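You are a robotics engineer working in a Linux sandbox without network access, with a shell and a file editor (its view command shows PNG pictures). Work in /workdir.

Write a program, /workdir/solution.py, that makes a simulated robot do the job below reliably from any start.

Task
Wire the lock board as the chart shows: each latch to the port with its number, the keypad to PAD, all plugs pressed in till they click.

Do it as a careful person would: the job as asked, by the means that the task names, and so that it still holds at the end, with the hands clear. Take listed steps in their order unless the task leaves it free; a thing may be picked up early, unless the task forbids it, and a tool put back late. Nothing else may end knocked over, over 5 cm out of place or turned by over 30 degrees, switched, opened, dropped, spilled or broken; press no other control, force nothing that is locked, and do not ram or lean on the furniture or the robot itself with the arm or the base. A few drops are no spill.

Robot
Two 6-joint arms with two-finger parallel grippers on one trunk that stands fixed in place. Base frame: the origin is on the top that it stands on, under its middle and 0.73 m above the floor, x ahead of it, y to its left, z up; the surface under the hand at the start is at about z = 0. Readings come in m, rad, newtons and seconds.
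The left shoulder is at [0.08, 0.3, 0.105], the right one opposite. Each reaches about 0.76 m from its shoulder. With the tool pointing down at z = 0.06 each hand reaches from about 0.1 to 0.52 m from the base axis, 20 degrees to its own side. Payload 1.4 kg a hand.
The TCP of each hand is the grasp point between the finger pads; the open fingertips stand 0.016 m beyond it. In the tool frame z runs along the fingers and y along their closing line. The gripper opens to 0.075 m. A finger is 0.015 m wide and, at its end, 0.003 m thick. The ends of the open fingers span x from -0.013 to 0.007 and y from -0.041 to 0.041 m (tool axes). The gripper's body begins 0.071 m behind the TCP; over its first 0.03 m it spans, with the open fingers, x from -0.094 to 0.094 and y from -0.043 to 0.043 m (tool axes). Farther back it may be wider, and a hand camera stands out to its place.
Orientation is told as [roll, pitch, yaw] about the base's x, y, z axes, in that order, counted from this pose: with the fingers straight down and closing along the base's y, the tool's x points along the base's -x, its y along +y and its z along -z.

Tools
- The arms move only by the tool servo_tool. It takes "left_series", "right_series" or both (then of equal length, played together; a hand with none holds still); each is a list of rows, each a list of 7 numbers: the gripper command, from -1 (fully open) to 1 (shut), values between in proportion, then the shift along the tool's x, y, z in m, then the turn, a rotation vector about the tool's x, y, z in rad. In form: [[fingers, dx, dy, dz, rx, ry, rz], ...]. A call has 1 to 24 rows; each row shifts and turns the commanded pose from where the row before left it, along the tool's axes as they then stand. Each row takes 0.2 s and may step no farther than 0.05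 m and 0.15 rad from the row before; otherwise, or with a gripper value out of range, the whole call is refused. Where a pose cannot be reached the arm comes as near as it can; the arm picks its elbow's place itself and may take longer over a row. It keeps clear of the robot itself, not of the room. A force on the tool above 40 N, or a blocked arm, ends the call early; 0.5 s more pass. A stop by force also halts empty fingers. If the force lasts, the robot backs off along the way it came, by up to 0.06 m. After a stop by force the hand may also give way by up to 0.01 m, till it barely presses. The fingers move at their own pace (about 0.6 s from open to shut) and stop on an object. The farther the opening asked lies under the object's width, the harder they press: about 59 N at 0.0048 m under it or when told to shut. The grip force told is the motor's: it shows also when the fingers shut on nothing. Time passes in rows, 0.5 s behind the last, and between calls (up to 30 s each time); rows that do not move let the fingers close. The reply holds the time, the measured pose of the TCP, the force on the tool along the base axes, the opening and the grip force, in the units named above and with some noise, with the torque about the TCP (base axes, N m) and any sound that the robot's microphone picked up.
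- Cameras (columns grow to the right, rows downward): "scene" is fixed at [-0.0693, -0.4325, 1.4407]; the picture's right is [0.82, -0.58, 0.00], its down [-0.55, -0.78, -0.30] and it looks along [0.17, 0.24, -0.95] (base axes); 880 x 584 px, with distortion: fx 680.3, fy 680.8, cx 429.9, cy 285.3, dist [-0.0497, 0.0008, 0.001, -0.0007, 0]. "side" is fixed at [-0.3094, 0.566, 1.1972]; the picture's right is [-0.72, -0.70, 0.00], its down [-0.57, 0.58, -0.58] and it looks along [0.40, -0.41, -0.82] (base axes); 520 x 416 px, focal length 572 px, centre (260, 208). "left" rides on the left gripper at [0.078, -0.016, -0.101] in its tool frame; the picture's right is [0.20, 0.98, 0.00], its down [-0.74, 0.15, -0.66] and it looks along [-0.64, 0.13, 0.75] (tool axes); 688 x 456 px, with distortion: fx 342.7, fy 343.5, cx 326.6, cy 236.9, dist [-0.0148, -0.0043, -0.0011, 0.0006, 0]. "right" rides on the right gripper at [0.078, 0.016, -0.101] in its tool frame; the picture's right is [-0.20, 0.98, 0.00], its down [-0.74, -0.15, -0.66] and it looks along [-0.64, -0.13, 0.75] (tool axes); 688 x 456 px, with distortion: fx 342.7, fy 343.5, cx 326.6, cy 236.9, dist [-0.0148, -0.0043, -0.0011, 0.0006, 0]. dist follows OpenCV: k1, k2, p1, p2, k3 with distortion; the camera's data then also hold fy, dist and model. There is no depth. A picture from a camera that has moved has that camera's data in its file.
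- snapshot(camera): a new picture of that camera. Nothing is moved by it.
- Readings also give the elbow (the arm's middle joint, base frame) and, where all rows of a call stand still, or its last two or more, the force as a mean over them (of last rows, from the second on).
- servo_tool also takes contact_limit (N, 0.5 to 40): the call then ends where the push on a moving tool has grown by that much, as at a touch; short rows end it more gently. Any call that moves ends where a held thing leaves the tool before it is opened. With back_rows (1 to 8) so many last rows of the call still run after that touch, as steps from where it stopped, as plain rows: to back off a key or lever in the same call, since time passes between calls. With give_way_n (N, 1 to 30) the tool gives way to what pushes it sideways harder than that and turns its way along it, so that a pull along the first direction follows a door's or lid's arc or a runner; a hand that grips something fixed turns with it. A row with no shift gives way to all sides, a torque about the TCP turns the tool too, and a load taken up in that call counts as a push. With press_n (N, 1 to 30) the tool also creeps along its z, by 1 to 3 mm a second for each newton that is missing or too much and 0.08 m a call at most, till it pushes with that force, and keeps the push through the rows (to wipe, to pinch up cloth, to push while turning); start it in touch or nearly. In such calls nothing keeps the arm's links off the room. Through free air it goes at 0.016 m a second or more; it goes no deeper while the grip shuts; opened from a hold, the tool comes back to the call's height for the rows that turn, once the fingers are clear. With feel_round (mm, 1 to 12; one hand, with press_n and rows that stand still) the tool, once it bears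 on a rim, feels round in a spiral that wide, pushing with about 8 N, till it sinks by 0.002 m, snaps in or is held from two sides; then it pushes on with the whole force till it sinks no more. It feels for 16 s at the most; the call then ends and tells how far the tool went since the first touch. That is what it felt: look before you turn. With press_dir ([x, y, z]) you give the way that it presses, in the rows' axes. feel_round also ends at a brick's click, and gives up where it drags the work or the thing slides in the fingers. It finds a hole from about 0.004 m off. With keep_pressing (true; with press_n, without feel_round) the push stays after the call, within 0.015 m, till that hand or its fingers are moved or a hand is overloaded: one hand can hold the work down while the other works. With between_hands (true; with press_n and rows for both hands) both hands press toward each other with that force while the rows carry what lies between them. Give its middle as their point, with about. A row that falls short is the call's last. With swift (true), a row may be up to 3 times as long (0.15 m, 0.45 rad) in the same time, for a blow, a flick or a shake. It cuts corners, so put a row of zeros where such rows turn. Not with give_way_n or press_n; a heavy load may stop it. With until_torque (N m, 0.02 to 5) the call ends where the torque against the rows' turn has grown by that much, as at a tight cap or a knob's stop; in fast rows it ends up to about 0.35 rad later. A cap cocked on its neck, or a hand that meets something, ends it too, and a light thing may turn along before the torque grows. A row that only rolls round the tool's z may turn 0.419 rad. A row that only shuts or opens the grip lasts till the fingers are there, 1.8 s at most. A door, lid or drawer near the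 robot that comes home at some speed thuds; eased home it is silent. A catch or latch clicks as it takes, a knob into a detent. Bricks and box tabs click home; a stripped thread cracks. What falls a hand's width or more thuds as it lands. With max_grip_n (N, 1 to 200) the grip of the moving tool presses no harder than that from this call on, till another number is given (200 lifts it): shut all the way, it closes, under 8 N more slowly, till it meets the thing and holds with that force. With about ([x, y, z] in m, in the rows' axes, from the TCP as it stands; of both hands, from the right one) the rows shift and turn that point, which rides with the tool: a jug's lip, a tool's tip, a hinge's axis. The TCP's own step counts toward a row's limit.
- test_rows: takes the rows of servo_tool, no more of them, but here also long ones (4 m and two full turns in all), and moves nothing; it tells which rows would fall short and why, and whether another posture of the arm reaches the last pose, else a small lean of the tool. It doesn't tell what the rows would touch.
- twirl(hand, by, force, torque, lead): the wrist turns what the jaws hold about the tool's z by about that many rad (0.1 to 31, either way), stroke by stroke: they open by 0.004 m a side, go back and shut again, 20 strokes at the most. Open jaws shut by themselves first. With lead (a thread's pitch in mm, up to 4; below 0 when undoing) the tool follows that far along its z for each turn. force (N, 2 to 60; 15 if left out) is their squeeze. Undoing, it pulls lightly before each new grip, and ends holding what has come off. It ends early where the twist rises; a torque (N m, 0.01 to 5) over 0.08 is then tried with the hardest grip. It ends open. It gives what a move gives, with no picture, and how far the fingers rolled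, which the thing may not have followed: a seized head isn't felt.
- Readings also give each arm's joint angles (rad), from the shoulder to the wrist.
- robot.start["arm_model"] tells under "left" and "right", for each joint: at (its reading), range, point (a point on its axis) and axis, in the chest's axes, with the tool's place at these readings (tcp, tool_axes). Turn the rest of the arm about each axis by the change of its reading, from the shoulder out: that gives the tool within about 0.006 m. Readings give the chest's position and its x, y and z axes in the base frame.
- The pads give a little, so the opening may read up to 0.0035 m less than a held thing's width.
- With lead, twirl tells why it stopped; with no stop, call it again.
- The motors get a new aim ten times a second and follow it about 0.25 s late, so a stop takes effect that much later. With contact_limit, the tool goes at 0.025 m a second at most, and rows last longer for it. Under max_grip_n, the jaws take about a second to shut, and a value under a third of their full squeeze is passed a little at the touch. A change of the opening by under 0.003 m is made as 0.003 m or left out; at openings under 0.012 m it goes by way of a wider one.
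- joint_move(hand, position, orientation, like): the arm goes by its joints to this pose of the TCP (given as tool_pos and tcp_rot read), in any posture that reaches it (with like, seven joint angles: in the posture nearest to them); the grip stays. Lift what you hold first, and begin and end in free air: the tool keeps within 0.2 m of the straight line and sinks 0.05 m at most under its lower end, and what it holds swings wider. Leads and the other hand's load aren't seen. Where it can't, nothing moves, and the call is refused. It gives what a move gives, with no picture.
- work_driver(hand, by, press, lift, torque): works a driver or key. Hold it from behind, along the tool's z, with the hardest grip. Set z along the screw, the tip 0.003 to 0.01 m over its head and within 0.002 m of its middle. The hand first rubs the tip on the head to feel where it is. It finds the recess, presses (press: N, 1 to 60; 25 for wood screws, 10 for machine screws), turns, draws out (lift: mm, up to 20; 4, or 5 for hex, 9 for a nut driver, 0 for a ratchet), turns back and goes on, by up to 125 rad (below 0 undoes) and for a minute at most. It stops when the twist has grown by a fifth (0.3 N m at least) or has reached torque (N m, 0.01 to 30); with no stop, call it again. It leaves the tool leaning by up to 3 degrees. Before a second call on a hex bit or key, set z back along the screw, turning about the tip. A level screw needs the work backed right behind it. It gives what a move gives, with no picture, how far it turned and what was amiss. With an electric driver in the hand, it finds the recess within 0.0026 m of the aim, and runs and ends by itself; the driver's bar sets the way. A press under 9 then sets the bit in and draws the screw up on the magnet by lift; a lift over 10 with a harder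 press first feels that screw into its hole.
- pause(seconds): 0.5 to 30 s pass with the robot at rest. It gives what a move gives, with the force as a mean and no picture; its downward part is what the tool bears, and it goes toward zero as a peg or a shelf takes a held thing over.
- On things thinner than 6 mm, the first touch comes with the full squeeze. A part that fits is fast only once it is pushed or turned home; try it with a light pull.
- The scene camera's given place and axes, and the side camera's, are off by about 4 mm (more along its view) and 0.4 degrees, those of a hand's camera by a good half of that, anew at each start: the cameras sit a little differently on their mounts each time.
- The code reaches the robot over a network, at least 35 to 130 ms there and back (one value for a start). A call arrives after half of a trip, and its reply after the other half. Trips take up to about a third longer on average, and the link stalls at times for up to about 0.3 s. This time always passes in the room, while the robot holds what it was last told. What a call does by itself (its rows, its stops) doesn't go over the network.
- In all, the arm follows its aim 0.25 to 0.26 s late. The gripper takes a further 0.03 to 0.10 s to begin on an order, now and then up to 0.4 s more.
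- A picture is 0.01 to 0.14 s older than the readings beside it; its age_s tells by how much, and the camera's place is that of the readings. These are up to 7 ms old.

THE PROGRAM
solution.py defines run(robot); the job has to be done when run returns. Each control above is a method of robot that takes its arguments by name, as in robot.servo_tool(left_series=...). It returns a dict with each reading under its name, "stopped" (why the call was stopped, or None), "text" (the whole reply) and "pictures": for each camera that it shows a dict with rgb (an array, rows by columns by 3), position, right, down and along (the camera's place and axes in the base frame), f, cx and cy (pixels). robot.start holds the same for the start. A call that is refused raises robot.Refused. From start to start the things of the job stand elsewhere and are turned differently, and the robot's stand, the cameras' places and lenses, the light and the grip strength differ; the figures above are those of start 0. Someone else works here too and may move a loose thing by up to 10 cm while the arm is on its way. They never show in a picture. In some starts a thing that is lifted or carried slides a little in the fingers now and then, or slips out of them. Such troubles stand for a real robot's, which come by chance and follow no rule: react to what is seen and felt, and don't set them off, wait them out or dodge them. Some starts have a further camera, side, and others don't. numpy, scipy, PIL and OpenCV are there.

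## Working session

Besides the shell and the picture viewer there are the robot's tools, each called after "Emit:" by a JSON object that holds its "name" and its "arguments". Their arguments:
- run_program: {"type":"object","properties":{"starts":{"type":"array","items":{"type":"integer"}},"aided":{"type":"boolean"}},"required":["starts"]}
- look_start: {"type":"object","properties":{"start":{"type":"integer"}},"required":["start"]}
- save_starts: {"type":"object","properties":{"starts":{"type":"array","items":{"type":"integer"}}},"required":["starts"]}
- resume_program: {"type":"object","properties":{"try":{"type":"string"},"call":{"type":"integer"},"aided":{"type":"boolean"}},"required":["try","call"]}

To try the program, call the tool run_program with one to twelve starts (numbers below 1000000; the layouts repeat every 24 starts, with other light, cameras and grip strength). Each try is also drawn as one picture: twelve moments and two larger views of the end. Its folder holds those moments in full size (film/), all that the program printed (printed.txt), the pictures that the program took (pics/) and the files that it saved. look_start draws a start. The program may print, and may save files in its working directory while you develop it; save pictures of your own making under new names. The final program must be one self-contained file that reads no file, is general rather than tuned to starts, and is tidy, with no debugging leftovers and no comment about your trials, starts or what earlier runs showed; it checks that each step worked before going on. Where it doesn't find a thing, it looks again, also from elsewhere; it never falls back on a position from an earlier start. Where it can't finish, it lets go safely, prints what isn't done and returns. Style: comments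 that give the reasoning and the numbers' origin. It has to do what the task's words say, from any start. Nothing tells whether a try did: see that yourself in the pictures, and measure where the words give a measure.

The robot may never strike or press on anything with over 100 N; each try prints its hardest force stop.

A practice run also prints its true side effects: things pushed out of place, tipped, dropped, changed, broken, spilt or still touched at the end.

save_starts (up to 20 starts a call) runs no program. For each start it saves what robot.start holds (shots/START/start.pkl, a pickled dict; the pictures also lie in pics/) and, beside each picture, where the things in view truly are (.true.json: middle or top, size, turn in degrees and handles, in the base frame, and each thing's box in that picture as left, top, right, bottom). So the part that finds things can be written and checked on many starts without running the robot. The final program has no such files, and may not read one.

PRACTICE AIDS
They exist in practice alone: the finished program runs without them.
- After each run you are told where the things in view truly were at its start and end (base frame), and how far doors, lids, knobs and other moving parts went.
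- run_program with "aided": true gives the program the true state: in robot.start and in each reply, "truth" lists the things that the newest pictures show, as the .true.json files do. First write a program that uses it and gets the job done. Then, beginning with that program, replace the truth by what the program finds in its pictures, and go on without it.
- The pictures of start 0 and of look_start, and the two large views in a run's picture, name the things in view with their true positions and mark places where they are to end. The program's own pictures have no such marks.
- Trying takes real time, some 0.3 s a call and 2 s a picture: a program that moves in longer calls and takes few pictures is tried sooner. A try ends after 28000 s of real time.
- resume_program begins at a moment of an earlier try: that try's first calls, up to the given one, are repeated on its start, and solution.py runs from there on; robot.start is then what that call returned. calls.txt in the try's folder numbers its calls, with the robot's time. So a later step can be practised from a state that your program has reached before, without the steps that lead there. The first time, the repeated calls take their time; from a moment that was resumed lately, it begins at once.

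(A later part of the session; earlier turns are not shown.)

View /workdir/dev/t.png

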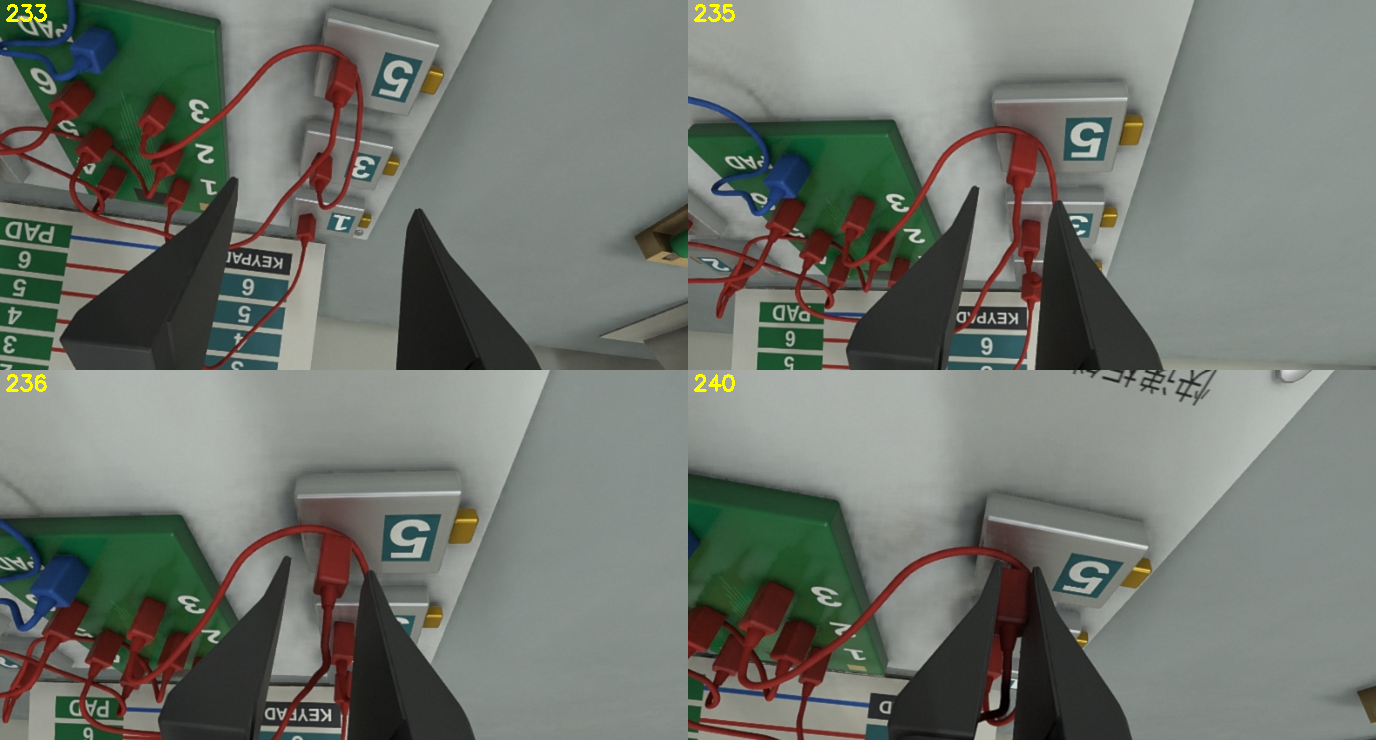

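```bash
cd /workdir; wc -l src/*.py dev/dbg.py; cat src/70_job.py
```

```text
   153 src/10_base.py
   291 src/20_plate.py
   299 src/30_plug.py
    70 src/33_cord.py
    60 src/35_fingers.py
   256 src/40_arm.py
   238 src/50_room.py
   188 src/60_plan.py
   665 src/70_job.py
    10 src/90_run.py
   183 dev/dbg.py
  2413 total
# ---------------------------------------------------------------------------
# The job
# ---------------------------------------------------------------------------

HIGH, LOW = 0.16, 0.10          # the TCP's height on its way: over the cords, or with a lead that is tied
SURE = 0.6                      # the share of a plug's outline that has to agree; a cord reaches 0.57
HARD = 16                       # the cost from which a way to a socket is better avoided; 9 is usual
TRIES, PRESSES = 20, 3          # for each socket: to get a plug in, and to press a raised one down
RAISED = 0.0012                 # the least rise that a look tells from none; it is good to 0.4 mm
LIGHT_GRIP = 1.5                # N: holds a plug, yet lets 2 to 4 N at its nose turn it


def off_ray(view, through, point):
    """How far a point lies from the line of sight through another."""
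    return norm(np.cross(point - view.t, through - view.t)) / norm(through - view.t)


def among(place, places):
    return any(norm(place - other) < 0.015 for other in places)


def around(*places):
    return np.vstack([place + ring(0.035, 0)[::2] for place in places])


class Job:
    def __init__(self, robot):
        self.robot = robot
        self.arms = {hand: Arm(robot, hand) for hand in SIDE}
        self.room = None
        self.active = None          # the arm that is away from its rest
        self.spots = []             # where the scene camera sees red or blue that no hand has looked at
        self.spares = []            # the other loose plugs, as they lay when the last plug was taken
        self.tried = []             # the places of the plugs gone for since the last click
        self.taken_from = None      # the pose at which the plug in the hand was taken
        self.sighted = set()        # the hands that have found themselves by the plate
        self.tries = dict.fromkeys(SOCKETS, 0)
        self.laid_out = set()       # the sockets for which a free end has been laid out
        self.raised = {}            # by socket, how far plugs were last seen to stand over their homes
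        self.presses = dict.fromkeys(SOCKETS, 0)

    # -- getting about

    def prepare(self):
        """Find the plate, the chart and the leads. The arms hide one part at the start and another at rest."""
        pictures = self.robot.start["pictures"]
        views = [View(pictures["scene"])]
        match = search_plate(views[0])
        if match[0] < PLATE_MATCH and "side" in pictures:
            match = max(match, search_plate(View(pictures["side"])), key=first)
        self.room = Room(match[1], self.arms)
        for arm in sorted(self.arms.values(), key=lambda arm: -self.room.route(arm, self.room.rest(arm), HIGH)[1]):
            self.park(arm)
        views.append(self.overview())
        match = max(match, search_plate(views[1]), key=first)
        for y, arm in itertools.product((0.2, 0.0), self.arms.values()):
            if match[0] < PLATE_MATCH:
                _, pose, _ = self.room.viewpoint(arm, around(np.array([0.35, y * SIDE[arm.hand], 0.0])))
                self.travel(arm, pose, HIGH)
                match = max(match, search_plate(arm.picture()), key=first)
                self.park(arm)
        if match[0] < PLATE_MATCH:
            raise Setback("the lock board is not in sight")
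        self.room.plate = match[1]
        self.room.chart = find_chart(views, self.room.plate)
        self.spots = [spot for view in views for spot in self.spots_in(view)]

    def overview(self):
        return View(self.robot.snapshot(camera="scene")["pictures"]["scene"])

    def spots_in(self, view):
        """Kind and place of whatever is red or blue and as thick as a plug, 4 to 14 pixels from afar."""
        spots = []
        for kind in SHAPE:
            depth = cv2.distanceTransform((view.colour(kind) > 0).astype(np.uint8), cv2.DIST_L2, 5)
            rows, cols = np.nonzero((depth >= cv2.dilate(depth, np.ones((5, 5)))) & (depth > 1.9) & (depth < 7))
            if len(rows):
                rays = view.rays(np.c_[cols, rows])
                places = view.t + rays * (0.007 - view.t[2]) / rays[:, 2:]
                spots += [(kind, place) for place in places if self.room.on_bench(place)]
        return spots

    def travel(self, arm, pose, height):
        goal = arm.joints_for(*pose)
        arm.check_reach([goal])
        self.go(arm, goal, height)
        # 35 mm short means a pull of 10 N, as by a cord that has caught on something.
        if norm(arm.pose[0] - pose[0]) > 0.035:
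            raise Setback(f"something holds the {arm.hand} hand back")

    def go(self, arm, goal, height):
        joints, gap = self.room.route(arm, goal, height)
        if gap < 0:
            # No lean clears that line, so go by way of the rest, where the arm is drawn in.
            between = self.room.rest(arm)
            between[0] = arm.q[0]
            arm.through(self.room.route(arm, between, height)[0])
            joints, _ = self.room.route(arm, goal, height)
        arm.through(joints)

    def park(self, arm):
        arm.open_to(FULL_OPENING)
        self.go(arm, self.room.rest(arm), HIGH)

    def use(self, arm):
        """Only one arm is out at a time. Before its first work it finds itself by the plate."""
        if self.active not in (None, arm):
            self.park(self.active)
        self.active = arm
        earlier = []
        while arm.hand not in self.sighted:
            _, pose, ray = self.room.viewpoint(arm, around(self.room.plate.point(-20, 50 * SIDE[arm.hand])), earlier)
            if pose is None or len(earlier) > 4:
                raise Setback(f"the {arm.hand} hand does not see the plate")
            earlier.append(ray)
            self.travel(arm, pose, HIGH)
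            if arm.sight_plate(arm.picture(), self.room.plate):
                self.sighted.add(arm.hand)

    def look(self, arm):
        view = arm.picture()
        arm.sight_plate(view, self.room.plate)
        return view

    # -- finding plugs

    def look_at(self, points, earlier, steep=1.0):
        """A picture of those points by the hand that gets there best, from a new side."""
        options = [(*self.room.viewpoint(arm, points, earlier, steep), arm) for arm in self.arms.values()]
        _, pose, ray, arm = min(options, key=lambda option: option[0] + 1.5 * (option[3] is not self.active))
        if pose is None:
            return None
        planned_blind = arm.hand not in self.sighted
        self.use(arm)
        if planned_blind:
            return self.look_at(points, earlier, steep)
        earlier.append(ray)
        arm.open_to(FULL_OPENING)
        self.travel(arm, pose, HIGH)
        return self.look(arm)

    def loose_in(self, view, kind, centre, radius, height=0.012):
        """The plugs near `centre` that are in no socket."""
        def wanted(place):
            return norm(place - centre) < radius and all(
                off_ray(view, place, other.place) > 0.009 for other in self.room.seated.values() if other.kind == kind)

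        return [plug for plug in plugs_in(view, kind, wanted, self.room.ground_at, height)
                if plug.quality > SURE and -0.015 < plug.place[2] < 0.1 and self.room.on_bench(plug.place)
                and not self.room.seems_seated(plug)]

    def remember(self, view, kind, centre, radius):
        """Bring the list of loose plugs up to date for the part of the bench that the view shows well."""
        def shown(place):
            return (norm(place - centre) < radius and norm(place - view.t) < 0.42
                    and view.shows(place + 0.02 * CORNERS * [1, 1, 0]).all())

        def better(new):
            """A partly hidden plug may seem to stand on end; then an earlier, clearer fit counts."""
            same = [old for old in self.room.loose if old.kind == kind and off_ray(view, new.place, old.place) < 0.01]
            return new if new.flat else copy.copy(max([new, *same], key=lambda plug: plug.quality))

        found = [better(new) for new in self.loose_in(view, kind, centre, radius)]
        self.room.loose = [old for old in self.room.loose if old.kind != kind or not shown(old.place)
                           and all(norm(old.place - new.place) > 0.025 for new in found)] + found
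        self.spots = [(colour, place) for colour, place in self.spots if colour != kind or not shown(place)]

    def best_of(self, plugs, socket):
        """Cost, Planner and Grasp: the cheapest way to get one of the plugs into the socket."""
        plate, best = self.room.plate, (np.inf, None, None)
        hole = plate.point(*SOCKETS[socket])
        for plug in sorted(plugs, key=lambda plug: norm(plug.place - hole)):
            # A plug that is left behind near the chart tends to be dragged against it.
            mate = mate_of(plug, plugs)
            left = max(plate.local(mate.place)[0] - 75, 0) if mate else 0
            # One that shows badly lies under a cord, or is itself no more than a knot of cords.
            doubt = 15 * max(0.8 - plug.quality, 0) + 4 * sum(norm(plug.place - place) < 0.025 for place in self.tried)
            for arm in self.arms.values():
                planner = Planner(self.room, arm, plug.kind, socket, plug.place)
                extra = (12 * norm(plug.place - hole) + 0.06 * left + doubt + planner.snag(plug.place)
                         + 0.5 * (arm is not self.active))
                cost, grasp = planner.grasp(plug, best[0] - extra)
                best = min(best, (cost + extra, planner, grasp), key=first)
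        return best

    def find_spare(self, kind, socket):
        """Planner and Grasp for the best plug of an unused lead."""
        plate, hole = self.room.plate, self.room.plate.point(*SOCKETS[socket])
        side = np.sign(SOCKETS[socket][1])
        beside = [plate.point(x, s * y, -11) for s in (side, -side) for y in (290, 460) for x in (-200, 0)]
        earlier = []
        for search in range(2 + len(beside)):
            if search == 1:
                self.rest()
                self.spots = self.spots_in(self.overview())
            while True:
                spots = [place for colour, place in self.spots
                         if colour == kind and (search > 0 or plate.local(place)[1] * side > 0)]
                if not spots:
                    break
                near = min(spots, key=lambda place: norm(place - hole))
                group = [place for place in spots if norm(place - near) < 0.2]
                target = (np.min(group, 0) + np.max(group, 0)) / 2
                view = self.look_at(np.array(group), [])
                self.spots = [spot for spot in self.spots if spot[1] is not near]
                if view:
                    self.remember(view, kind, target, 0.3)
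            view = self.look_at(around(beside[search - 2]), earlier) if search > 1 else None
            if view:
                self.remember(view, kind, beside[search - 2], 0.3)
            best = self.best_of([plug for plug in self.room.loose if plug.kind == kind], socket)
            # The longer the search, the poorer a way will do.
            if best[0] < HARD + 4 * (search + 1):
                return best[1:]
        raise Setback(f"no {kind} lead is in reach for {socket}")

    def follow_cord(self, anchor):
        """The free plug on the cord of a seated one; None unless that is sure, as all red leads look alike."""
        def near(place):
            return norm(place - anchor.place) < 0.34

        room, kind, stale = self.room, anchor.kind, list(self.room.loose)
        spares = [plug for plug in self.spares if plug.kind == kind and near(plug.place)]
        paired = [plug.place for plug in spares if mate_of(plug, self.spares)]
        begun = sum((a in room.seated) != (b in room.seated) for colour, a, b in WIRING if colour == kind)
        # The free end lies toward where it was let down or came from, and mostly within 0.19 m.
        back = (anchor.source - anchor.place) * [1, 1, 0]
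        likely = anchor.place * [1, 1, 0] + back * 0.19 / max(norm(back), 0.19)
        points = around(anchor.place, anchor.place + 0.04 * UP + 0.06 * anchor.trail, likely)
        views, earlier, verdicts = [], [], []
        for looks in range(6):
            view = self.look_at(points, earlier)
            if view:
                views = views[-2:] + [view]
                self.remember(view, kind, anchor.place, 0.36)
            if len(views) < 2:
                continue
            # Unused leads lie where they lay, or were moved whole. Rivals are the plugs that may pass
            # for the end all the same: unused ones that are gone from their places, and other free ends.
            plugs = [plug for plug in room.loose if plug.kind == kind and near(plug.place)]
            ends = [plug for plug in plugs
                    if not among(plug.place, [old.place for old in spares]) and not mate_of(plug, plugs)]
            rivals = begun - 1 + sum(not among(place, [plug.place for plug in plugs]) for place in paired)
            unseen = [plug.place for plug in plugs if plug in stale]
            unseen += [place for colour, place in self.spots if colour == kind and near(place)]
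            # The right end mostly misfits by 0.3 to 1. Where cords cross, so may a wrong one; and
            # where much of the cord is hidden, the trace fails.
            cord, misfits = trace_cord(views, room.plate, anchor, ends)
            fitting = [end for end, misfit in zip(ends, misfits) if misfit < 1.2]
            if len(ends) == 1 and not rivals and ends[0] not in stale:
                if fitting or not unseen or norm(ends[0].place - likely) < 0.09:
                    return ends[0]
            if len(fitting) == 1:
                # With others about, looks from several sides have to agree.
                verdicts.append(fitting[0].place)
                if sum(among(place, verdicts[-1:]) for place in verdicts) >= (3 if len(ends) <= rivals else 2):
                    return fitting[0]
            if fitting or ends and looks % 2:
                points = around(anchor.place, *[end.place for end in ends], *([] if fitting else unseen))
            else:
                points = around(anchor.place, *cord[13::12] * [1, 1, 0])
        return None

    def track(self, view, plug):
        """The same plug in a new picture."""
        if plug in self.room.seated.values():
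            return plug
        others = [other.place for other in self.room.loose if other is not plug]
        seen = [either_side(view, refine_plug(view, plug.kind, plug.pose, plug.flat, plug.ground))]
        if seen[0].quality < 0.78:
            seen += [new for new in self.loose_in(view, plug.kind, plug.place, 0.06, plug.place[2] - plug.ground)
< truncated lines 285-396 >
...s in itertools.count():
            left = turn.sense * (held.angle - turn.angle)
            now, then = (planner.insertion(plug)[0] for plug in (held, turned(held, turn.angle)))
            if left < np.radians(6) or now <= then + turn_risk(held):
                break
            if steps == 7 or force > 10:
                self.room.failed.append(arm.pose)
                break
            aim = turned(held, held.angle - turn.sense * left / np.ceil(left / np.radians(25)))
            start, (p, R) = turn.pose(held, aim, 0.004), turn.pose(aim, aim)
            arm.move(shifted(start, 0.016 * UP), start, step=0.012, max_grip_n=LIGHT_GRIP)
            arm.settle(start, held.tip, 0.002, 2)
            arm.bear([turn.pose(held, aim), (p, R)], held.tip, force * turn.way)
            # By how much the hand has fallen short tells what force was lacking.
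            force += SPRING * (p + R @ held.tip - arm.at(held.tip)) @ turn.way
            # The wall hides the plug's front, so the look is taken over it.
            clear = shifted(arm.pose, -0.003 * turn.way)
            arm.move(clear, shifted(clear, 0.018 * UP))
            held = self.see_held(arm, turned(held, (held.angle + 2 * aim.angle) / 3), 0.004, 0.35)
        arm.move(shifted(arm.pose, 0.012 * UP), max_grip_n=200)
        return held

    def gauged(self, arm, held):
        """The plug that stands on the board's level, seen anew if it shows well.

        A picture tells the line of sight to it well but its distance only to 1.5 mm. Weighed
        against the arm's 0.7 mm in height, a tip that seems 1 mm too high is 1 mm farther off.
        """
        _, held = max(self.glance(arm, held), (0.45, held), key=first)
        sight, down = (held.place - arm.mount[1]) / norm(held.place - arm.mount[1]), -arm.pose[1][2]
        high = np.clip(arm.at(held.tip)[2] - TOP, -0.006, 0.006)
        return held.at(held.place + high * (sight + (1 - sight @ down) * down), held.angle)

    def enter(self, arm, held, facing, hole, aside):
        """Stand the plug beside the socket, then on it, each time corrected by the last miss.

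        Gives the plug as held once its tip has sunk into the socket's mouth, else None.
        """
        pose = upright_pose(held, facing, hole + aside)
        landing, above = arm.joints_for(*pose), arm.joints_for(*shifted(pose, 0.014 * UP))
        arm.check_reach([landing, above])
        descent = landing - above
        arm.land(landing, descent, held.tip)
        held, aim = self.gauged(arm, held), hole
        # What is left in doubt is mostly the distance from the camera, so the search runs that way.
        search = iter([(-2.5, 0), (2.5, 0), (0, 2.2), (0, -2.2), (-4.5, 0), (4.5, 0)] * 2)
        for attempt in range(9):
            goal = arm.joints_for(*upright_pose(held, facing, np.r_[aim[:2], arm.at(held.tip)[2]]))
            arm.check_reach([goal])
            landing = landing + goal - arm.q
            arm.land(landing, descent, held.tip)
            self.look(arm)
            tip = arm.at(held.tip)
            if tip[2] < TOP - 0.0009 and norm((tip - hole)[:2]) < 0.006:
                return held
            if norm((tip - aim)[:2]) < 0.0013:
                aim = hole + rot_z(facing)[:, :2] @ next(search) / 1000
        return None

    def push(self, arm, held, facing, hole):
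        """Push the plug home in steps of force; tells whether it clicked."""
        clicks, shape = arm.heard.count("snap"), SHAPE[held.kind]
        home = upright_pose(held, facing, hole - (shape.tip - shape.half[2]) * UP)
        # A plug snaps in at 15 to 22 N; from about 27 N on it slides in the fingers.
        for force in (18, 26):
            # The jolt of the click may set off the stop at 40 N, which does no harm.
            with contextlib.suppress(Setback):
                arm.bear([home], held.tip, -force * UP, 6)
            if arm.heard.count("snap") > clicks:
                break
        arm.relax()
        return arm.heard.count("snap") > clicks

    def insert(self, arm, socket, held, facing, height):
        hole = self.room.plate.point(*SOCKETS[socket])
        # The flat to touch lies clear of the socket: beside a round one, along a blue one, off the keys.
        aside = 0.009 * heading(facing + np.pi / 2) if held.kind == "red" else 0.014 * self.room.plate.R[:, 0]
        self.travel(arm, upright_pose(held, facing, hole + aside + 0.03 * UP), height)
        for side in (1, -1, 1):
            held = self.see_held(arm, held)
            entered = self.enter(arm, held, facing, hole, side * aside)
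            if entered and self.push(arm, entered, facing, hole):
                return
            arm.move(shifted(arm.pose, 0.02 * UP), step=0.005)
        raise Setback(f"the plug does not click into {socket}")

    def release(self, arm):
        arm.open_to(RELEASE_OPENING)
        for _ in range(3):
            arm.wait(2, max_grip_n=200)
            if arm.opening > 0.022:
                break
        self.taken_from = None
        arm.move(shifted(arm.pose, 0.02 * UP), backed(shifted(arm.pose, 0.02 * UP), 0.025), step=0.015)
        # A cord may be looped round the fingers. It slips off as they rise, but not once they are wide open.
        arm.through([self.room.raised(arm, HIGH - 0.02)])

    def end_cost(self, kind, place, hole, socket):
        """The cost of bringing a free end into `socket` that has trailed to `place` from the plug in `hole`."""
        x, y, _ = place - hole
        return self.best_of([Plug(kind, lying(*place[:2], np.arctan2(y, x), place[2] + 0.007))], socket)[0]

    def laying(self, planner, socket):
        """A good place to let the free end down for `socket`, and the joint angles that do so; or None."""
        (places, clear), hole, options = self.room.open_ground(), planner.hole, []
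        start, goal = hole + 0.013 * UP, self.room.plate.point(*SOCKETS[socket], 13)
        far = np.linalg.norm((places - hole)[:, :2], axis=1)
        # The plug comes down about 35 mm from the aim. A cord that gets caught on its way pulls plugs out.
        detours = np.mean([[self.room.detour(start, by, goal) for by in around(place)] for place in places], 1)
        worth = np.where((far > 0.11) & (far < 0.19), np.minimum(clear, 0.06) - detours / 2, -1)
        for _ in range(8):
            k = worth.argmax()
            # The lead hangs 0.27 m long: it passes over the other cords from 0.39 m and lies down from 0.25 m.
            joints = self.room.hanging(planner.arm, places[k], (0.39, 0.32, 0.25))
            if joints:
                cost = min(self.end_cost(planner.kind, places[k], hole, socket), 20) - 150 * worth[k]
                options.append((cost, places[k], joints))
            worth[np.linalg.norm(places - places[k], axis=1) < 0.05] = -1
        return min(options, key=first)[1:] if options else None

    def lay_out(self, tied, socket):
        """For a free end out of sight or reach: pull the lead out of `tied`, lay it out and plug it in again."""
        _, planner, grasp = self.best_of([self.room.seated[tied]], tied)
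        laying = planner and self.laying(planner, socket)
        if not laying:
            raise Setback(f"the lead in {tied} can't be laid out")
        self.seat(planner, tied, self.pick(planner, grasp), LOW, laying)

    def connect(self, kind, socket, other):
        """Put a plug into the socket: the free end of the lead in the socket `other`, or else a new lead's."""
        if other in self.room.seated:
            end = self.follow_cord(self.room.seated[other]) if self.tries[socket] % 4 else None
            cost, planner, grasp = self.best_of([end] if end else [], socket)
            # A grasp that barely fits is worth the risk only once the lead has been laid out.
            if cost > (2 * HARD if socket in self.laid_out else HARD):
                self.laid_out.add(socket)
                self.room.loose = [plug for plug in self.room.loose if plug is not end]
                self.lay_out(other, socket)
            else:
                self.seat(planner, socket, self.pick(planner, grasp), LOW)
        else:
            planner, grasp = self.find_spare(kind, socket)
            self.seat(planner, socket, self.pick(planner, grasp), HIGH, self.laying(planner, other))

    def seat(self, planner, socket, held, height, laying=None):
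        """Turn the held plug upright, lay the lead out if that is asked for, and push the plug home."""
        arm, kind = planner.arm, planner.kind
        planner.obstacles = self.room.obstacles(arm)
        for _ in range(3):
            _, turn = planner.way(held)
            if turn:
                held, height = self.turn(planner, turn, height), LOW
        if laying:
            planner.source, joints = laying
        _, facing = planner.insertion(held)
        if facing is None:
            raise Setback("the plug can't be pushed in as it is held")
        if laying:
            self.go(arm, joints[0], 0.39)
            arm.wait(8)                         # till the lead stops swinging
            arm.ramp(joints[1:], [4, 4])
            height = LOW
        self.insert(arm, socket, held, facing, height)
        seated = Plug(kind, (tool_axes(facing), planner.hole + SHAPE[kind].half[2] * UP))
        seated.trail, seated.source = -heading(facing), planner.source
        self.room.seated[socket], self.room.failed, self.tried, self.taken_from = seated, [], [], None
        self.release(arm)

    # -- the work as a whole

    def inspect(self):
        """Look at the seated plugs: strike off those that three looks do not find, and note the raised ones."""
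        for arm in self.arms.values():
            arm.heard = ""
        seated, sights = self.room.seated, {socket: [] for socket in self.room.seated}

        def unsure(socket):
            return sum(weight for _, weight in sights[socket]) < 6      # that is 0.4 mm

        self.raised = {}
        for socket in list(seated):
            earlier = []
            while unsure(socket) and len(earlier) < 3:
                near = [plug.place for other, plug in seated.items() if unsure(other)
                        and norm(plug.place - seated[socket].place) < (0.01 if earlier else 0.13)]
                # A rise shows best from the side, but from very low other plugs and cords get in the way.
                view = self.look_at(around(*near), earlier, 0.7)
                if view is None:
                    raise Setback(f"no hand can look at {socket}")
                for other, plug in seated.items():
                    sights[other] += filter(None, [rise_of(view, plug)])
            if not sights[socket]:
                print("The plug has come out of", socket)
                del seated[socket]
        for socket in seated:
            # The guess before any sight is that the plug is home, give or take 1.5 mm.
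            rises, weights = np.array([(0.0, 0.45), *sights[socket]]).T
            if rises @ weights > RAISED * weights.sum():
                self.raised[socket] = rises @ weights / weights.sum()

    def press_home(self, socket):
        """A pull of 9 N at its cord draws a plug up by as much as 4 mm without a sound; 12 N bring it back."""
        _, planner, grasp = self.best_of([self.room.seated[socket]], socket)
        if planner is None:
            raise Setback(f"no hand can take the plug in {socket}")
        if self.presses[socket] == 2:
            # A plug that a press has not brought down pinches a cord, which springs free once it is out.
            self.seat(planner, socket, self.pick(planner, grasp), LOW)
            return
        grasp, pose = self.approach(planner, grasp)
        self.close_on(planner.arm, shifted(pose, self.raised[socket] * UP), True)
        planner.arm.bear([pose], grasp.held.tip, -18 * UP, 6)
        planner.arm.relax()
        self.release(planner.arm)

    def rest(self):
        if self.active:
            self.park(self.active)
        self.active = None

    def put_back(self):
        """Bring a plug that the hand still holds down to where it was taken."""
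        arm, pose, self.taken_from = self.active, self.taken_from, None
        if pose:
            self.spots += [(kind, pose[0]) for kind in SHAPE]
        if pose and arm.opening > 0.005:
            arm.wait(max_grip_n=200)
            self.travel(arm, backed(pose, 0.055), LOW)
            arm.move(backed(pose, 0.02))

    def attempt(self, step, *args):
        """Do a step and tell whether it worked. If not, free the hand, so that the work can go on."""
        try:
            step(*args)
        except Exception as why:
            print("Setback:", why)
            self.recover()
            return False
        return True

    def recover(self):
        if self.active:
            self.room.failed.append(self.active.pose)
            # What was seen of the plugs by the hand may have been wrong, so they are to be seen anew.
            doubted = [plug for plug in self.room.loose if norm(plug.place - self.active.at(GRIP)) < 0.07]
            self.room.loose = [plug for plug in self.room.loose if plug not in doubted]
            self.spots += [(plug.kind, plug.place) for plug in doubted]
            for step in (self.put_back, lambda: self.release(self.active)):
                with contextlib.suppress(Setback, self.robot.Refused):
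                    step()

    def next_step(self):
        """Kind of lead, socket, and the socket for its other end; a begun lead goes first."""
        seated = self.room.seated
        for kind, a, b in sorted(WIRING, key=lambda lead: not any(end in seated for end in lead[1:])):
            # A lead that will not go in by one end is begun by the other.
            for socket, other in sorted(((a, b), (b, a)), key=lambda ends: self.tries[ends[0]] // 4):
                if socket not in seated:
                    return kind, socket, other
        return None

    def work(self):
        """Wire lead after lead until a last look finds all plugs home, or a socket has had its tries."""
        inspected = False
        while True:
            step = self.next_step()
            raised = [socket for socket in self.raised if self.presses[socket] < PRESSES]
            if any("pop" in arm.heard for arm in self.arms.values()) or not step and not inspected:
                if not any(self.attempt(self.inspect) for _ in range(3)):
                    print("The plugs could not be checked by sight")
                inspected = True
            elif step and self.tries[step[1]] < TRIES:
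                self.tries[step[1]] += 1
                self.attempt(self.connect, *step)
                inspected = False
            elif raised and not step:
                for socket in raised:
                    self.presses[socket] += 1
                    self.attempt(self.press_home, socket)
                inspected = False
            else:
                break
        self.attempt(self.rest)
```

```bash
cd /workdir; sed -n 280,400p src/70_job.py
```

```text
    # -- handling a plug

    def approach(self, planner, grasp):
        """Close in on a plug with a new look at each stage; gives the Grasp as revised, and its pose."""
        arm, plug = planner.arm, grasp.plug
        self.tried.append(plug.place)
        self.use(arm)
        arm.open_to(PICK_OPENINGS[0])
        self.travel(arm, backed(grasp.pose(plug), 0.055), HIGH)
        near = 0                                # how many looks were taken from just over the plug
        for looks in range(8):
            plug = self.track(self.look(arm), plug)
            if not looks or not grasp.suits(plug):
                grasp = planner.grasp(plug, near=grasp.axes)[1] or grasp
            if not grasp.suits(plug):
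                raise Setback("the plug can't be taken as it lies")
            pose = grasp.pose(plug)
            turn = norm(rot_vector(arm.pose[1].T @ pose[1]))
            off = norm((pose[1].T @ (arm.at(GRIP) - pose[0]) - GRIP)[:2]) + 0.015 * turn
            if off > (0.016 if near else 0.025) or turn > 0.6:
                arm.move(backed(arm.pose, 0.02))
                self.travel(arm, backed(pose, 0.055), LOW)
                near = 0
            elif near and off < grasp.opening / 2 - 0.0085 + 0.002 * (near - 1):
                return grasp, pose
            else:
                arm.open_to(grasp.opening)
                arm.move(*[backed(pose, by) for by in ((0.018,) if near else (0.03, 0.018))], step=0.012)
                near += 1
        raise Setback("the plug keeps moving")

    def close_on(self, arm, pose, seated):
        """Go the last way down to a plug and shut the fingers on it."""
        arm.move(backed(pose, 0.007), pose, step=0.008)
        arm.settle(pose, GRIP, 0.002, 1)
        miss = pose[0] + pose[1] @ GRIP - arm.at(GRIP)
        if miss @ pose[1][:, 2] > 0.004:
            # A cord under the fingers holds the soft arm off, so it is pressed down with up to 5 N.
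            arm.bear([pose], GRIP, min(SPRING, 5 / norm(miss)) * miss)
        # A finger that meets something fixed at full speed strikes it hard; under 8 N they shut slowly.
        arm.open_to(0)
        for squeeze in (7, 15, 30, 200) if seated else (7, 200):
            arm.wait(max_grip_n=squeeze)
        self.check_grip(arm)

    def pick(self, planner, grasp):
        """Take a plug and lift it, out of its socket if it is in one; gives it as held."""
        arm, room = planner.arm, self.room
        grasp, pose = self.approach(planner, grasp)
        seated = grasp.plug in room.seated.values()
        self.close_on(arm, pose, seated)
        mate = mate_of(grasp.plug, room.loose)
        room.loose = [other for other in room.loose if norm(other.place - arm.at(GRIP)) > 0.015 and other is not mate]
        self.spares = list(room.loose)
        if seated:
            self.pull_out(arm, grasp, pose)
        self.taken_from = pose
        arm.through([room.raised(arm, pose[0][2] + 0.05)])
        guess = Held(planner.kind, arm.span > 0.0144, grasp.held.place, grasp.held.angle)
        return self.see_held(arm, guess, 0.006, 0.45)

    def pull_out(self, arm, grasp, pose):
        """A plug comes out of its socket at about 9 N, and is heard to."""
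        for force in (10, 15):
            arm.bear([shifted(pose, 0.012 * UP)], grasp.held.tip, force * UP, 4)
            if "pop" in arm.heard:
                arm.heard = ""
                self.room.seated = {socket: plug for socket, plug in self.room.seated.items() if plug is not grasp.plug}
                return
        raise Setback("the plug does not come out")

    @staticmethod
    def check_grip(arm):
        """The body's sides measure 14 and 15 mm, or 1 mm more if askew; a cord that is caught with it adds 3."""
        if not 0.0132 < arm.span < 0.0166:
            raise Setback("the fingers hold no plug by its body")

    def glance(self, arm, guess, shift=0.003, turn=0.2):
        """Quality and pose of the plug in the fingers. A cord that crosses it may suggest a wrong pose,
        so one far from the guess has to fit clearly better."""
        self.check_grip(arm)
        view = self.look(arm).seen_from(arm.mount)
        near = fit_held(view, guess, shift, turn)
        wide = fit_held(view, guess, 0.009, 0.7) if near[0] < 0.6 else near
        return wide if wide[0] > near[0] + 0.1 else near

    def see_held(self, arm, guess, *doubt):
        """The plug in the fingers. If a cord hides it, the hand rises and swivels for another look."""
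        quality, held = self.glance(arm, guess, *doubt)
        if quality < 0.55:
            p, R = shifted(arm.pose, 0.025 * UP)
            arm.move((p, R))
            arm.through([max((arm.joints_for(p, rot_z(by) @ R) for by in (0.5, -0.5)), key=joint_margin)])
            quality, held = max(self.glance(arm, guess, *doubt), (quality, held), key=first)
        if quality < 0.4:
            raise Setback("the plug sits badly in the fingers")
        return held

    def turn(self, planner, turn, height):
        """Turn the plug in the fingers against a wall, step by step; gives it as then held."""
        arm = planner.arm
        self.travel(arm, shifted(turn.pose(turn.held, turn.held, 0.004), 0.022 * UP), height)
        held, force = self.see_held(arm, turn.held), 4.0
        for steps in itertools.count():
            left = turn.sense * (held.angle - turn.angle)
            now, then = (planner.insertion(plug)[0] for plug in (held, turned(held, turn.angle)))
            if left < np.radians(6) or now <= then + turn_risk(held):
                break
            if steps == 7 or force > 10:
                self.room.failed.append(arm.pose)
                break
            aim = turned(held, held.angle - turn.sense * left / np.ceil(left / np.radians(25)))
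            start, (p, R) = turn.pose(held, aim, 0.004), turn.pose(aim, aim)
            arm.move(shifted(start, 0.016 * UP), start, step=0.012, max_grip_n=LIGHT_GRIP)
            arm.settle(start, held.tip, 0.002, 2)
            arm.bear([turn.pose(held, aim), (p, R)], held.tip, force * turn.way)
            # By how much the hand has fallen short tells what force was lacking.
            force += SPRING * (p + R @ held.tip - arm.at(held.tip)) @ turn.way
            # The wall hides the plug's front, so the look is taken over it.
            clear = shifted(arm.pose, -0.003 * turn.way)
            arm.move(clear, shifted(clear, 0.018 * UP))
```

```bash
cd /workdir; cat src/60_plan.py; sed -n 135,160p src/20_plate.py
```

```text
# ---------------------------------------------------------------------------
# Choosing how to take a plug, turn it in the fingers and push it home
# ---------------------------------------------------------------------------
# A plug lies level but goes in upright, and the hand can't lean by the 90 degrees between. So
# it is held lightly and its nose is pushed against the side of a box, which turns it upright.

GRIP = np.array([-0.001, 0.0, 0.0105])    # the middle of the pads' hold, about which a plug turns
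PICK_OPENINGS = 0.032, 0.023              # 9 mm to spare on each side of a plug, or 4 where it is tight
RELEASE_OPENING = 0.028
ANGLES = np.radians([15, 25, 5, 35, -5])  # angles to turn a plug to; the camera sees the nose best from 15 on


def wall_spots():
    """Places on the sides of board and latches (mm) with room before them, and the way into each."""
    spots = [(-104, y, 0) for y in (-40, 0, 40)] + [(x, 70 * s, -90 * s) for x in (-80, -25, 25) for s in (1, -1)]
    for n, (x, y) in LATCH.items():
        s = np.sign(y)
        spots += [(x + dx, 202 * s, -90 * s) for dx in (-17.5, 17.5) if (n, dx) != (6, -17.5)]
        spots += [(x + dx, 132 * s, 90 * s) for dx in (-14, 14)]
    return spots + [(-124, 150, 0), (-124, 185, 0), (88, 180, 180), (88, -180, 180)]


def held_at(kind, across, angle, shallow=0.0):
    """As a plug is best taken: by its middle, or 4 mm behind that if it has far to turn and slide."""
    ahead = np.interp(abs(angle - ANGLES[0]), np.radians([20, 45]), [-0.001, 0.004])
    return Held(kind, across, GRIP + [ahead * np.sin(angle), 0, min(ahead, 0) * np.cos(angle) + shallow], angle)


def turned(held, angle):
    """A plug after a turn between the pads; the push that turns it also slides it by 10 mm a radian."""
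    by = angle - held.angle
    return held.at(GRIP + rot_y(by) @ (held.place - GRIP) + 0.01 * by * rot_y(angle)[:, 0], angle)


def turn_risk(held):
    """A cost for turning a plug on. The less of it the pads cover, the sooner it is pushed out:
    150 mm2 hold it well, and under 30 mm2 it is about to be squeezed from the fingertips."""
    pad = np.array([[x, z] for z, *xs, _, _ in FINGER[:2] for x in xs])
    body = placed(SHAPE[held.kind].body, held.pose)[:, ::2]
    area, _ = cv2.intersectConvexConvex(*(np.float32(hull(1000 * side)) for side in (pad, body)))
    return (150 / area) ** 3 if area > 30 else np.inf


def upright_pose(held, facing, place):
    """The tool's pose that stands the plug upright with its tip at `place`."""
    R = tool_axes(facing, -held.angle)
    return place - R @ held.tip, R


def shifted(pose, by):
    return pose[0] + by, pose[1]


def backed(pose, by):
    return pose[0] - by * pose[1][:, 2], pose[1]


class Grasp:
    def __init__(self, plug, axes, held, opening):
        self.plug, self.axes, self.held, self.opening = plug, axes, held, opening

    def pose(self, plug):
        return plug.place - self.axes @ self.held.place, self.axes

    def suits(self, plug):
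        """Whether a new sight of the plug differs from the one planned for by no more than its noise."""
        return norm(plug.place - self.plug.place) < 0.007 and plug.nose @ self.plug.nose > 0.985


class Turn:
    """Turning a held plug to `angle` by pushing its nose toward the heading `way` against a wall."""

    def __init__(self, held, angle, spot, way):
        self.held, self.angle, self.spot, self.way = held, angle, spot, heading(way)
        self.sense = 1 if held.angle > angle else -1
        self.facing = way if self.sense > 0 else way + np.pi
        # The nose ends 5 degrees short of upright, and starts at most 52 from it, or it would
        # rather slide back between the pads than turn.
        last = self.sense * np.radians(5) - angle
        self.tilts = self.sense * min(self.sense * last, np.radians(52) - self.sense * held.angle), last

    def tilt(self, held):
        """The hand keeps its tilt for the first quarter of the turn, where the nose has the least leverage."""
        return np.interp((held.angle - self.held.angle) / (self.angle - self.held.angle), [0.25, 1], self.tilts)

    def pose(self, held, aim, gap=0.0):
        """The tool's pose that sets the plug with its nose `gap` before the wall, for a step to `aim`."""
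        R, shape = tool_axes(self.facing, self.tilt(held)), SHAPE[held.kind]
        nose = (placed(shape.nose, held.pose) - held.tip) @ R.T
        # The nose starts 2.5 mm over the foot of the 15 mm wall. Near upright only the nose may lie
        # under the wall's top: a push on the body has half the leverage, and slides the plug out.
        spare = np.interp(abs(aim.angle + self.tilt(aim)), np.radians([15, 35]), [-0.0015, 0.004])
        depth = min(0.0125 + nose[:, 2].min(), shape.tip - shape.half[2] + spare)
        return self.spot - depth * UP - ((nose @ self.way).max() + gap) * self.way - R @ held.tip, R


class Planner:
    """The cheapest ways in which one arm can bring a plug from near `source` into a socket."""

    def __init__(self, room, arm, kind, socket, source):
        self.room, self.arm, self.kind, self.source = room, arm, kind, source
        self.hole = room.plate.point(*SOCKETS[socket])
        self.anchor = room.seated.get(OTHER_END[socket])
        self.obstacles = room.obstacles(arm)
        self.known = {}

    def snag(self, place):
        """A cost for leading a cord whose other end is in by way of `place`; it has 30 mm or more to spare."""
        return 60 * max(self.room.detour(self.anchor.place, place, self.hole) - 0.03, 0) if self.anchor else 0

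    def insertion(self, held):
        """Cost and facing."""
        if not np.radians(-10) < held.angle < np.radians(45):
            return np.inf, None
        # A red plug is round. A blue one's wider side has to lie along the plate's x.
        facings = range(0, 360, 15) if self.kind == "red" else (90, 270) if held.across else (0, 180)
        best = np.inf, None
        for facing in self.room.plate.yaw + np.radians(facings):
            pose = upright_pose(held, facing, self.hole - 0.009 * UP)
            # The cord leaves the hand on the side away from the camera, best toward where it came from.
            trail = (self.source - self.hole) @ heading(facing) / norm(self.source - self.hole)
            cost = ((held.angle - ANGLES[0]) / np.radians(20)) ** 2 + 0.3 * (1 + trail)
            if cost < best[0]:
                cost += self.room.strain(self.arm, [pose, shifted(pose, 0.04 * UP)], RELEASE_OPENING, self.obstacles)
                best = min(best, (cost, facing), key=first)
        return best

    def turn(self, held, angle, bound):
        """Cost and Turn, if there is one under the bound."""
        plate, best = self.room.plate, (bound, None)
        anywhere = 1 + turn_risk(held) + abs(angle - held.angle) / 0.6
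        for (x, y, way), skew in itertools.product(wall_spots(), (0, -20, 20)):
            spot = plate.point(x, y)
            # A new lead drags its other end till the turn is made, and is carried clear from there on.
            onward = norm(self.hole - spot) - norm(self.hole - self.source) if self.anchor else -0.07
            cost = anywhere + 8 * (norm(spot - self.source) + onward) + abs(skew) / 25
            if cost < best[0]:
                turn = Turn(held, angle, spot, plate.yaw + np.radians(way + skew))
                start, end = turn.pose(held, held, 0.006), turned(held, angle)
                poses = [start, turn.pose(end, end), shifted(start, 0.035 * UP)]
                cost += self.snag(spot) + self.room.strain(self.arm, poses, 0.015, self.obstacles)
                best = min(best, (cost, turn), key=first)
        return best if best[1] else (np.inf, None)

    def way(self, held):
        """Cost, and the Turn that is best made before the plug is pushed in, if any."""
        best = self.insertion(held)[0], None
        for angle in ANGLES[np.abs(ANGLES - held.angle) > np.radians(15)]:
            key = "insertion", angle, held.across
                self.known[key] = self.insertion(held_at(self.kind, held.across, angle))[0]
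            more, turn = self.turn(held, angle, best[0] - self.known[key])
            best = min(best, (self.known[key] + more, turn), key=first)
        return best

    def grasp(self, plug, bound=np.inf, near=None):
        """Cost and Grasp, with what follows it counted in; best with the tool's axes like `near`."""
        options = []
        for quarter, angle, roll, skew in itertools.product(range(4), range(-95, 116, 10), (0, -14, 14),
                                                            range(-28, 29, 14)):
            # The pads square up a plug that they meet a little rolled or askew.
            R = plug.axes @ rot_z(np.radians(90 * quarter + roll)) @ rot_y(-np.radians(angle)) @ rot_z(np.radians(skew))
            if R[2, 2] < -0.6:
                cost = abs(roll) / 8 + abs(skew) / 14 + (max(abs(angle) - 65, 0) / 25) ** 2 + (1 + R[2, 2])
                # With its cord toward the camera a plug turns less surely, and the cord may hide it.
                cost += 2.5 * (angle < -30)
                if near is not None:
                    cost += 3 * (3 - np.trace(near.T @ R)) + 2 * np.sqrt(max(3 - np.trace(near.T @ R), 0))
                # The farther a plug has to turn, the more it slides, and the deeper it is best held.
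                depths = ((-0.002, -0.7), (0, 0), (0.003, 2.5)) if abs(angle) > 70 else ((0, 0), (0.003, 1.5))
                options += [(cost + more + 1.2 * tight, R, angle, quarter % 2 == 0, shallow, tight)
                            for shallow, more in depths for tight in range(1 + (abs(skew) < 20))]
        obstacles, best = self.room.obstacles(self.arm, plug), (bound, None)
        # A plug that seems sunk in the bench shows that the arm is higher than it is thought to be.
        sunk = max(0.0, -lowest(plug.kind, plug.pose)) * UP
        for cost, R, angle, across, shallow, tight in sorted(options, key=first):
            if cost >= best[0]:
                break
            held = held_at(plug.kind, across or plug.kind == "red", np.radians(angle), shallow)
            pose, key = (plug.place - R @ held.place, R), ("way", angle, held.across)
            if cost + self.known.get(key, 0) < best[0]:
                poses = [shifted(pose, sunk), backed(pose, 0.055)]
                cost += self.room.strain(self.arm, poses, PICK_OPENINGS[tight], obstacles)
                if cost < best[0]:
                        self.known[key] = self.way(held_at(plug.kind, held.across, held.angle))[0]
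                    best = min(best, (cost + self.known[key], Grasp(plug, R, held, PICK_OPENINGS[tight])), key=first)
        return best if best[1] else (np.inf, None)
# and 5, x toward the chart, y to the left. Board, latches and keypad end in one plane, TOP.

TOP = 0.018
PORT = {n: (42 - 42 * ((n - 1) % 3), 28 if n <= 3 else -28) for n in range(1, 7)}
LATCH = {n: (62 - 80 * ((n - 1) // 2), 150 if n % 2 else -150) for n in range(1, 7)}
PAD, KEYPAD = (-82, 0), (-165, -97)
SOCKETS = {"keypad": KEYPAD, "PAD": PAD, **{f"latch {n}": LATCH[n] for n in LATCH},
           **{f"port {n}": PORT[n] for n in PORT}}
# The blue lead may lie on the red ones, so it goes first. Far latches go before near ones,
# whose cords would arch in the hand's way.
WIRING = [("blue", "keypad", "PAD")] + [("red", f"latch {n}", f"port {n}") for n in (2, 4, 6, 1, 3, 5)]
OTHER_END = {a: b for _, *ends in WIRING for a, b in (ends, ends[::-1])}
# Boxes as centre x, y and half sizes.
PLATE_BOX = (-48, 0, 155, 225)
BOARD_BOX = (-9, 0, 95, 70)
KEYPAD_BOX = (-164.5, -135, 26.5, 55)
LATCH_BOX = {n: (x, 167 * np.sign(y), 26, 35) for n, (x, y) in LATCH.items()}
# The print's letters as strokes (right, down) in hundredths of their height.
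STROKES = {
    "1": [[-23, -27, 5, -41, 3, 41], [-23, 44, 28, 44]],
    "2": [[-24, -28, -14, -40, 3, -42, 18, -37, 24, -21, 17, -6, -16, 24, -28, 41, 26, 41]],
    "3": [[-24, -30, -12, -40, 3, -42, 19, -35, 23, -21, 9, -1, -3, -1, 10, -1, 25, 18, 20, 35, 1, 42,
           -16, 39, -26, 28]],
    "4": [[17, 45, 15, -44, -33, 22, 31, 25]],
    "5": [[22, -42, -21, -41, -23, -2, 3, -9, 20, -3, 27, 18, 19, 36, 3, 42, -13, 40, -25, 30]],
    "6": [[21, -33, 10, -41, -6, -41, -19, -31, -26, -5, -21, 27, -11, 39, 4, 42, 19, 35, 26, 18, 20, 0,
```

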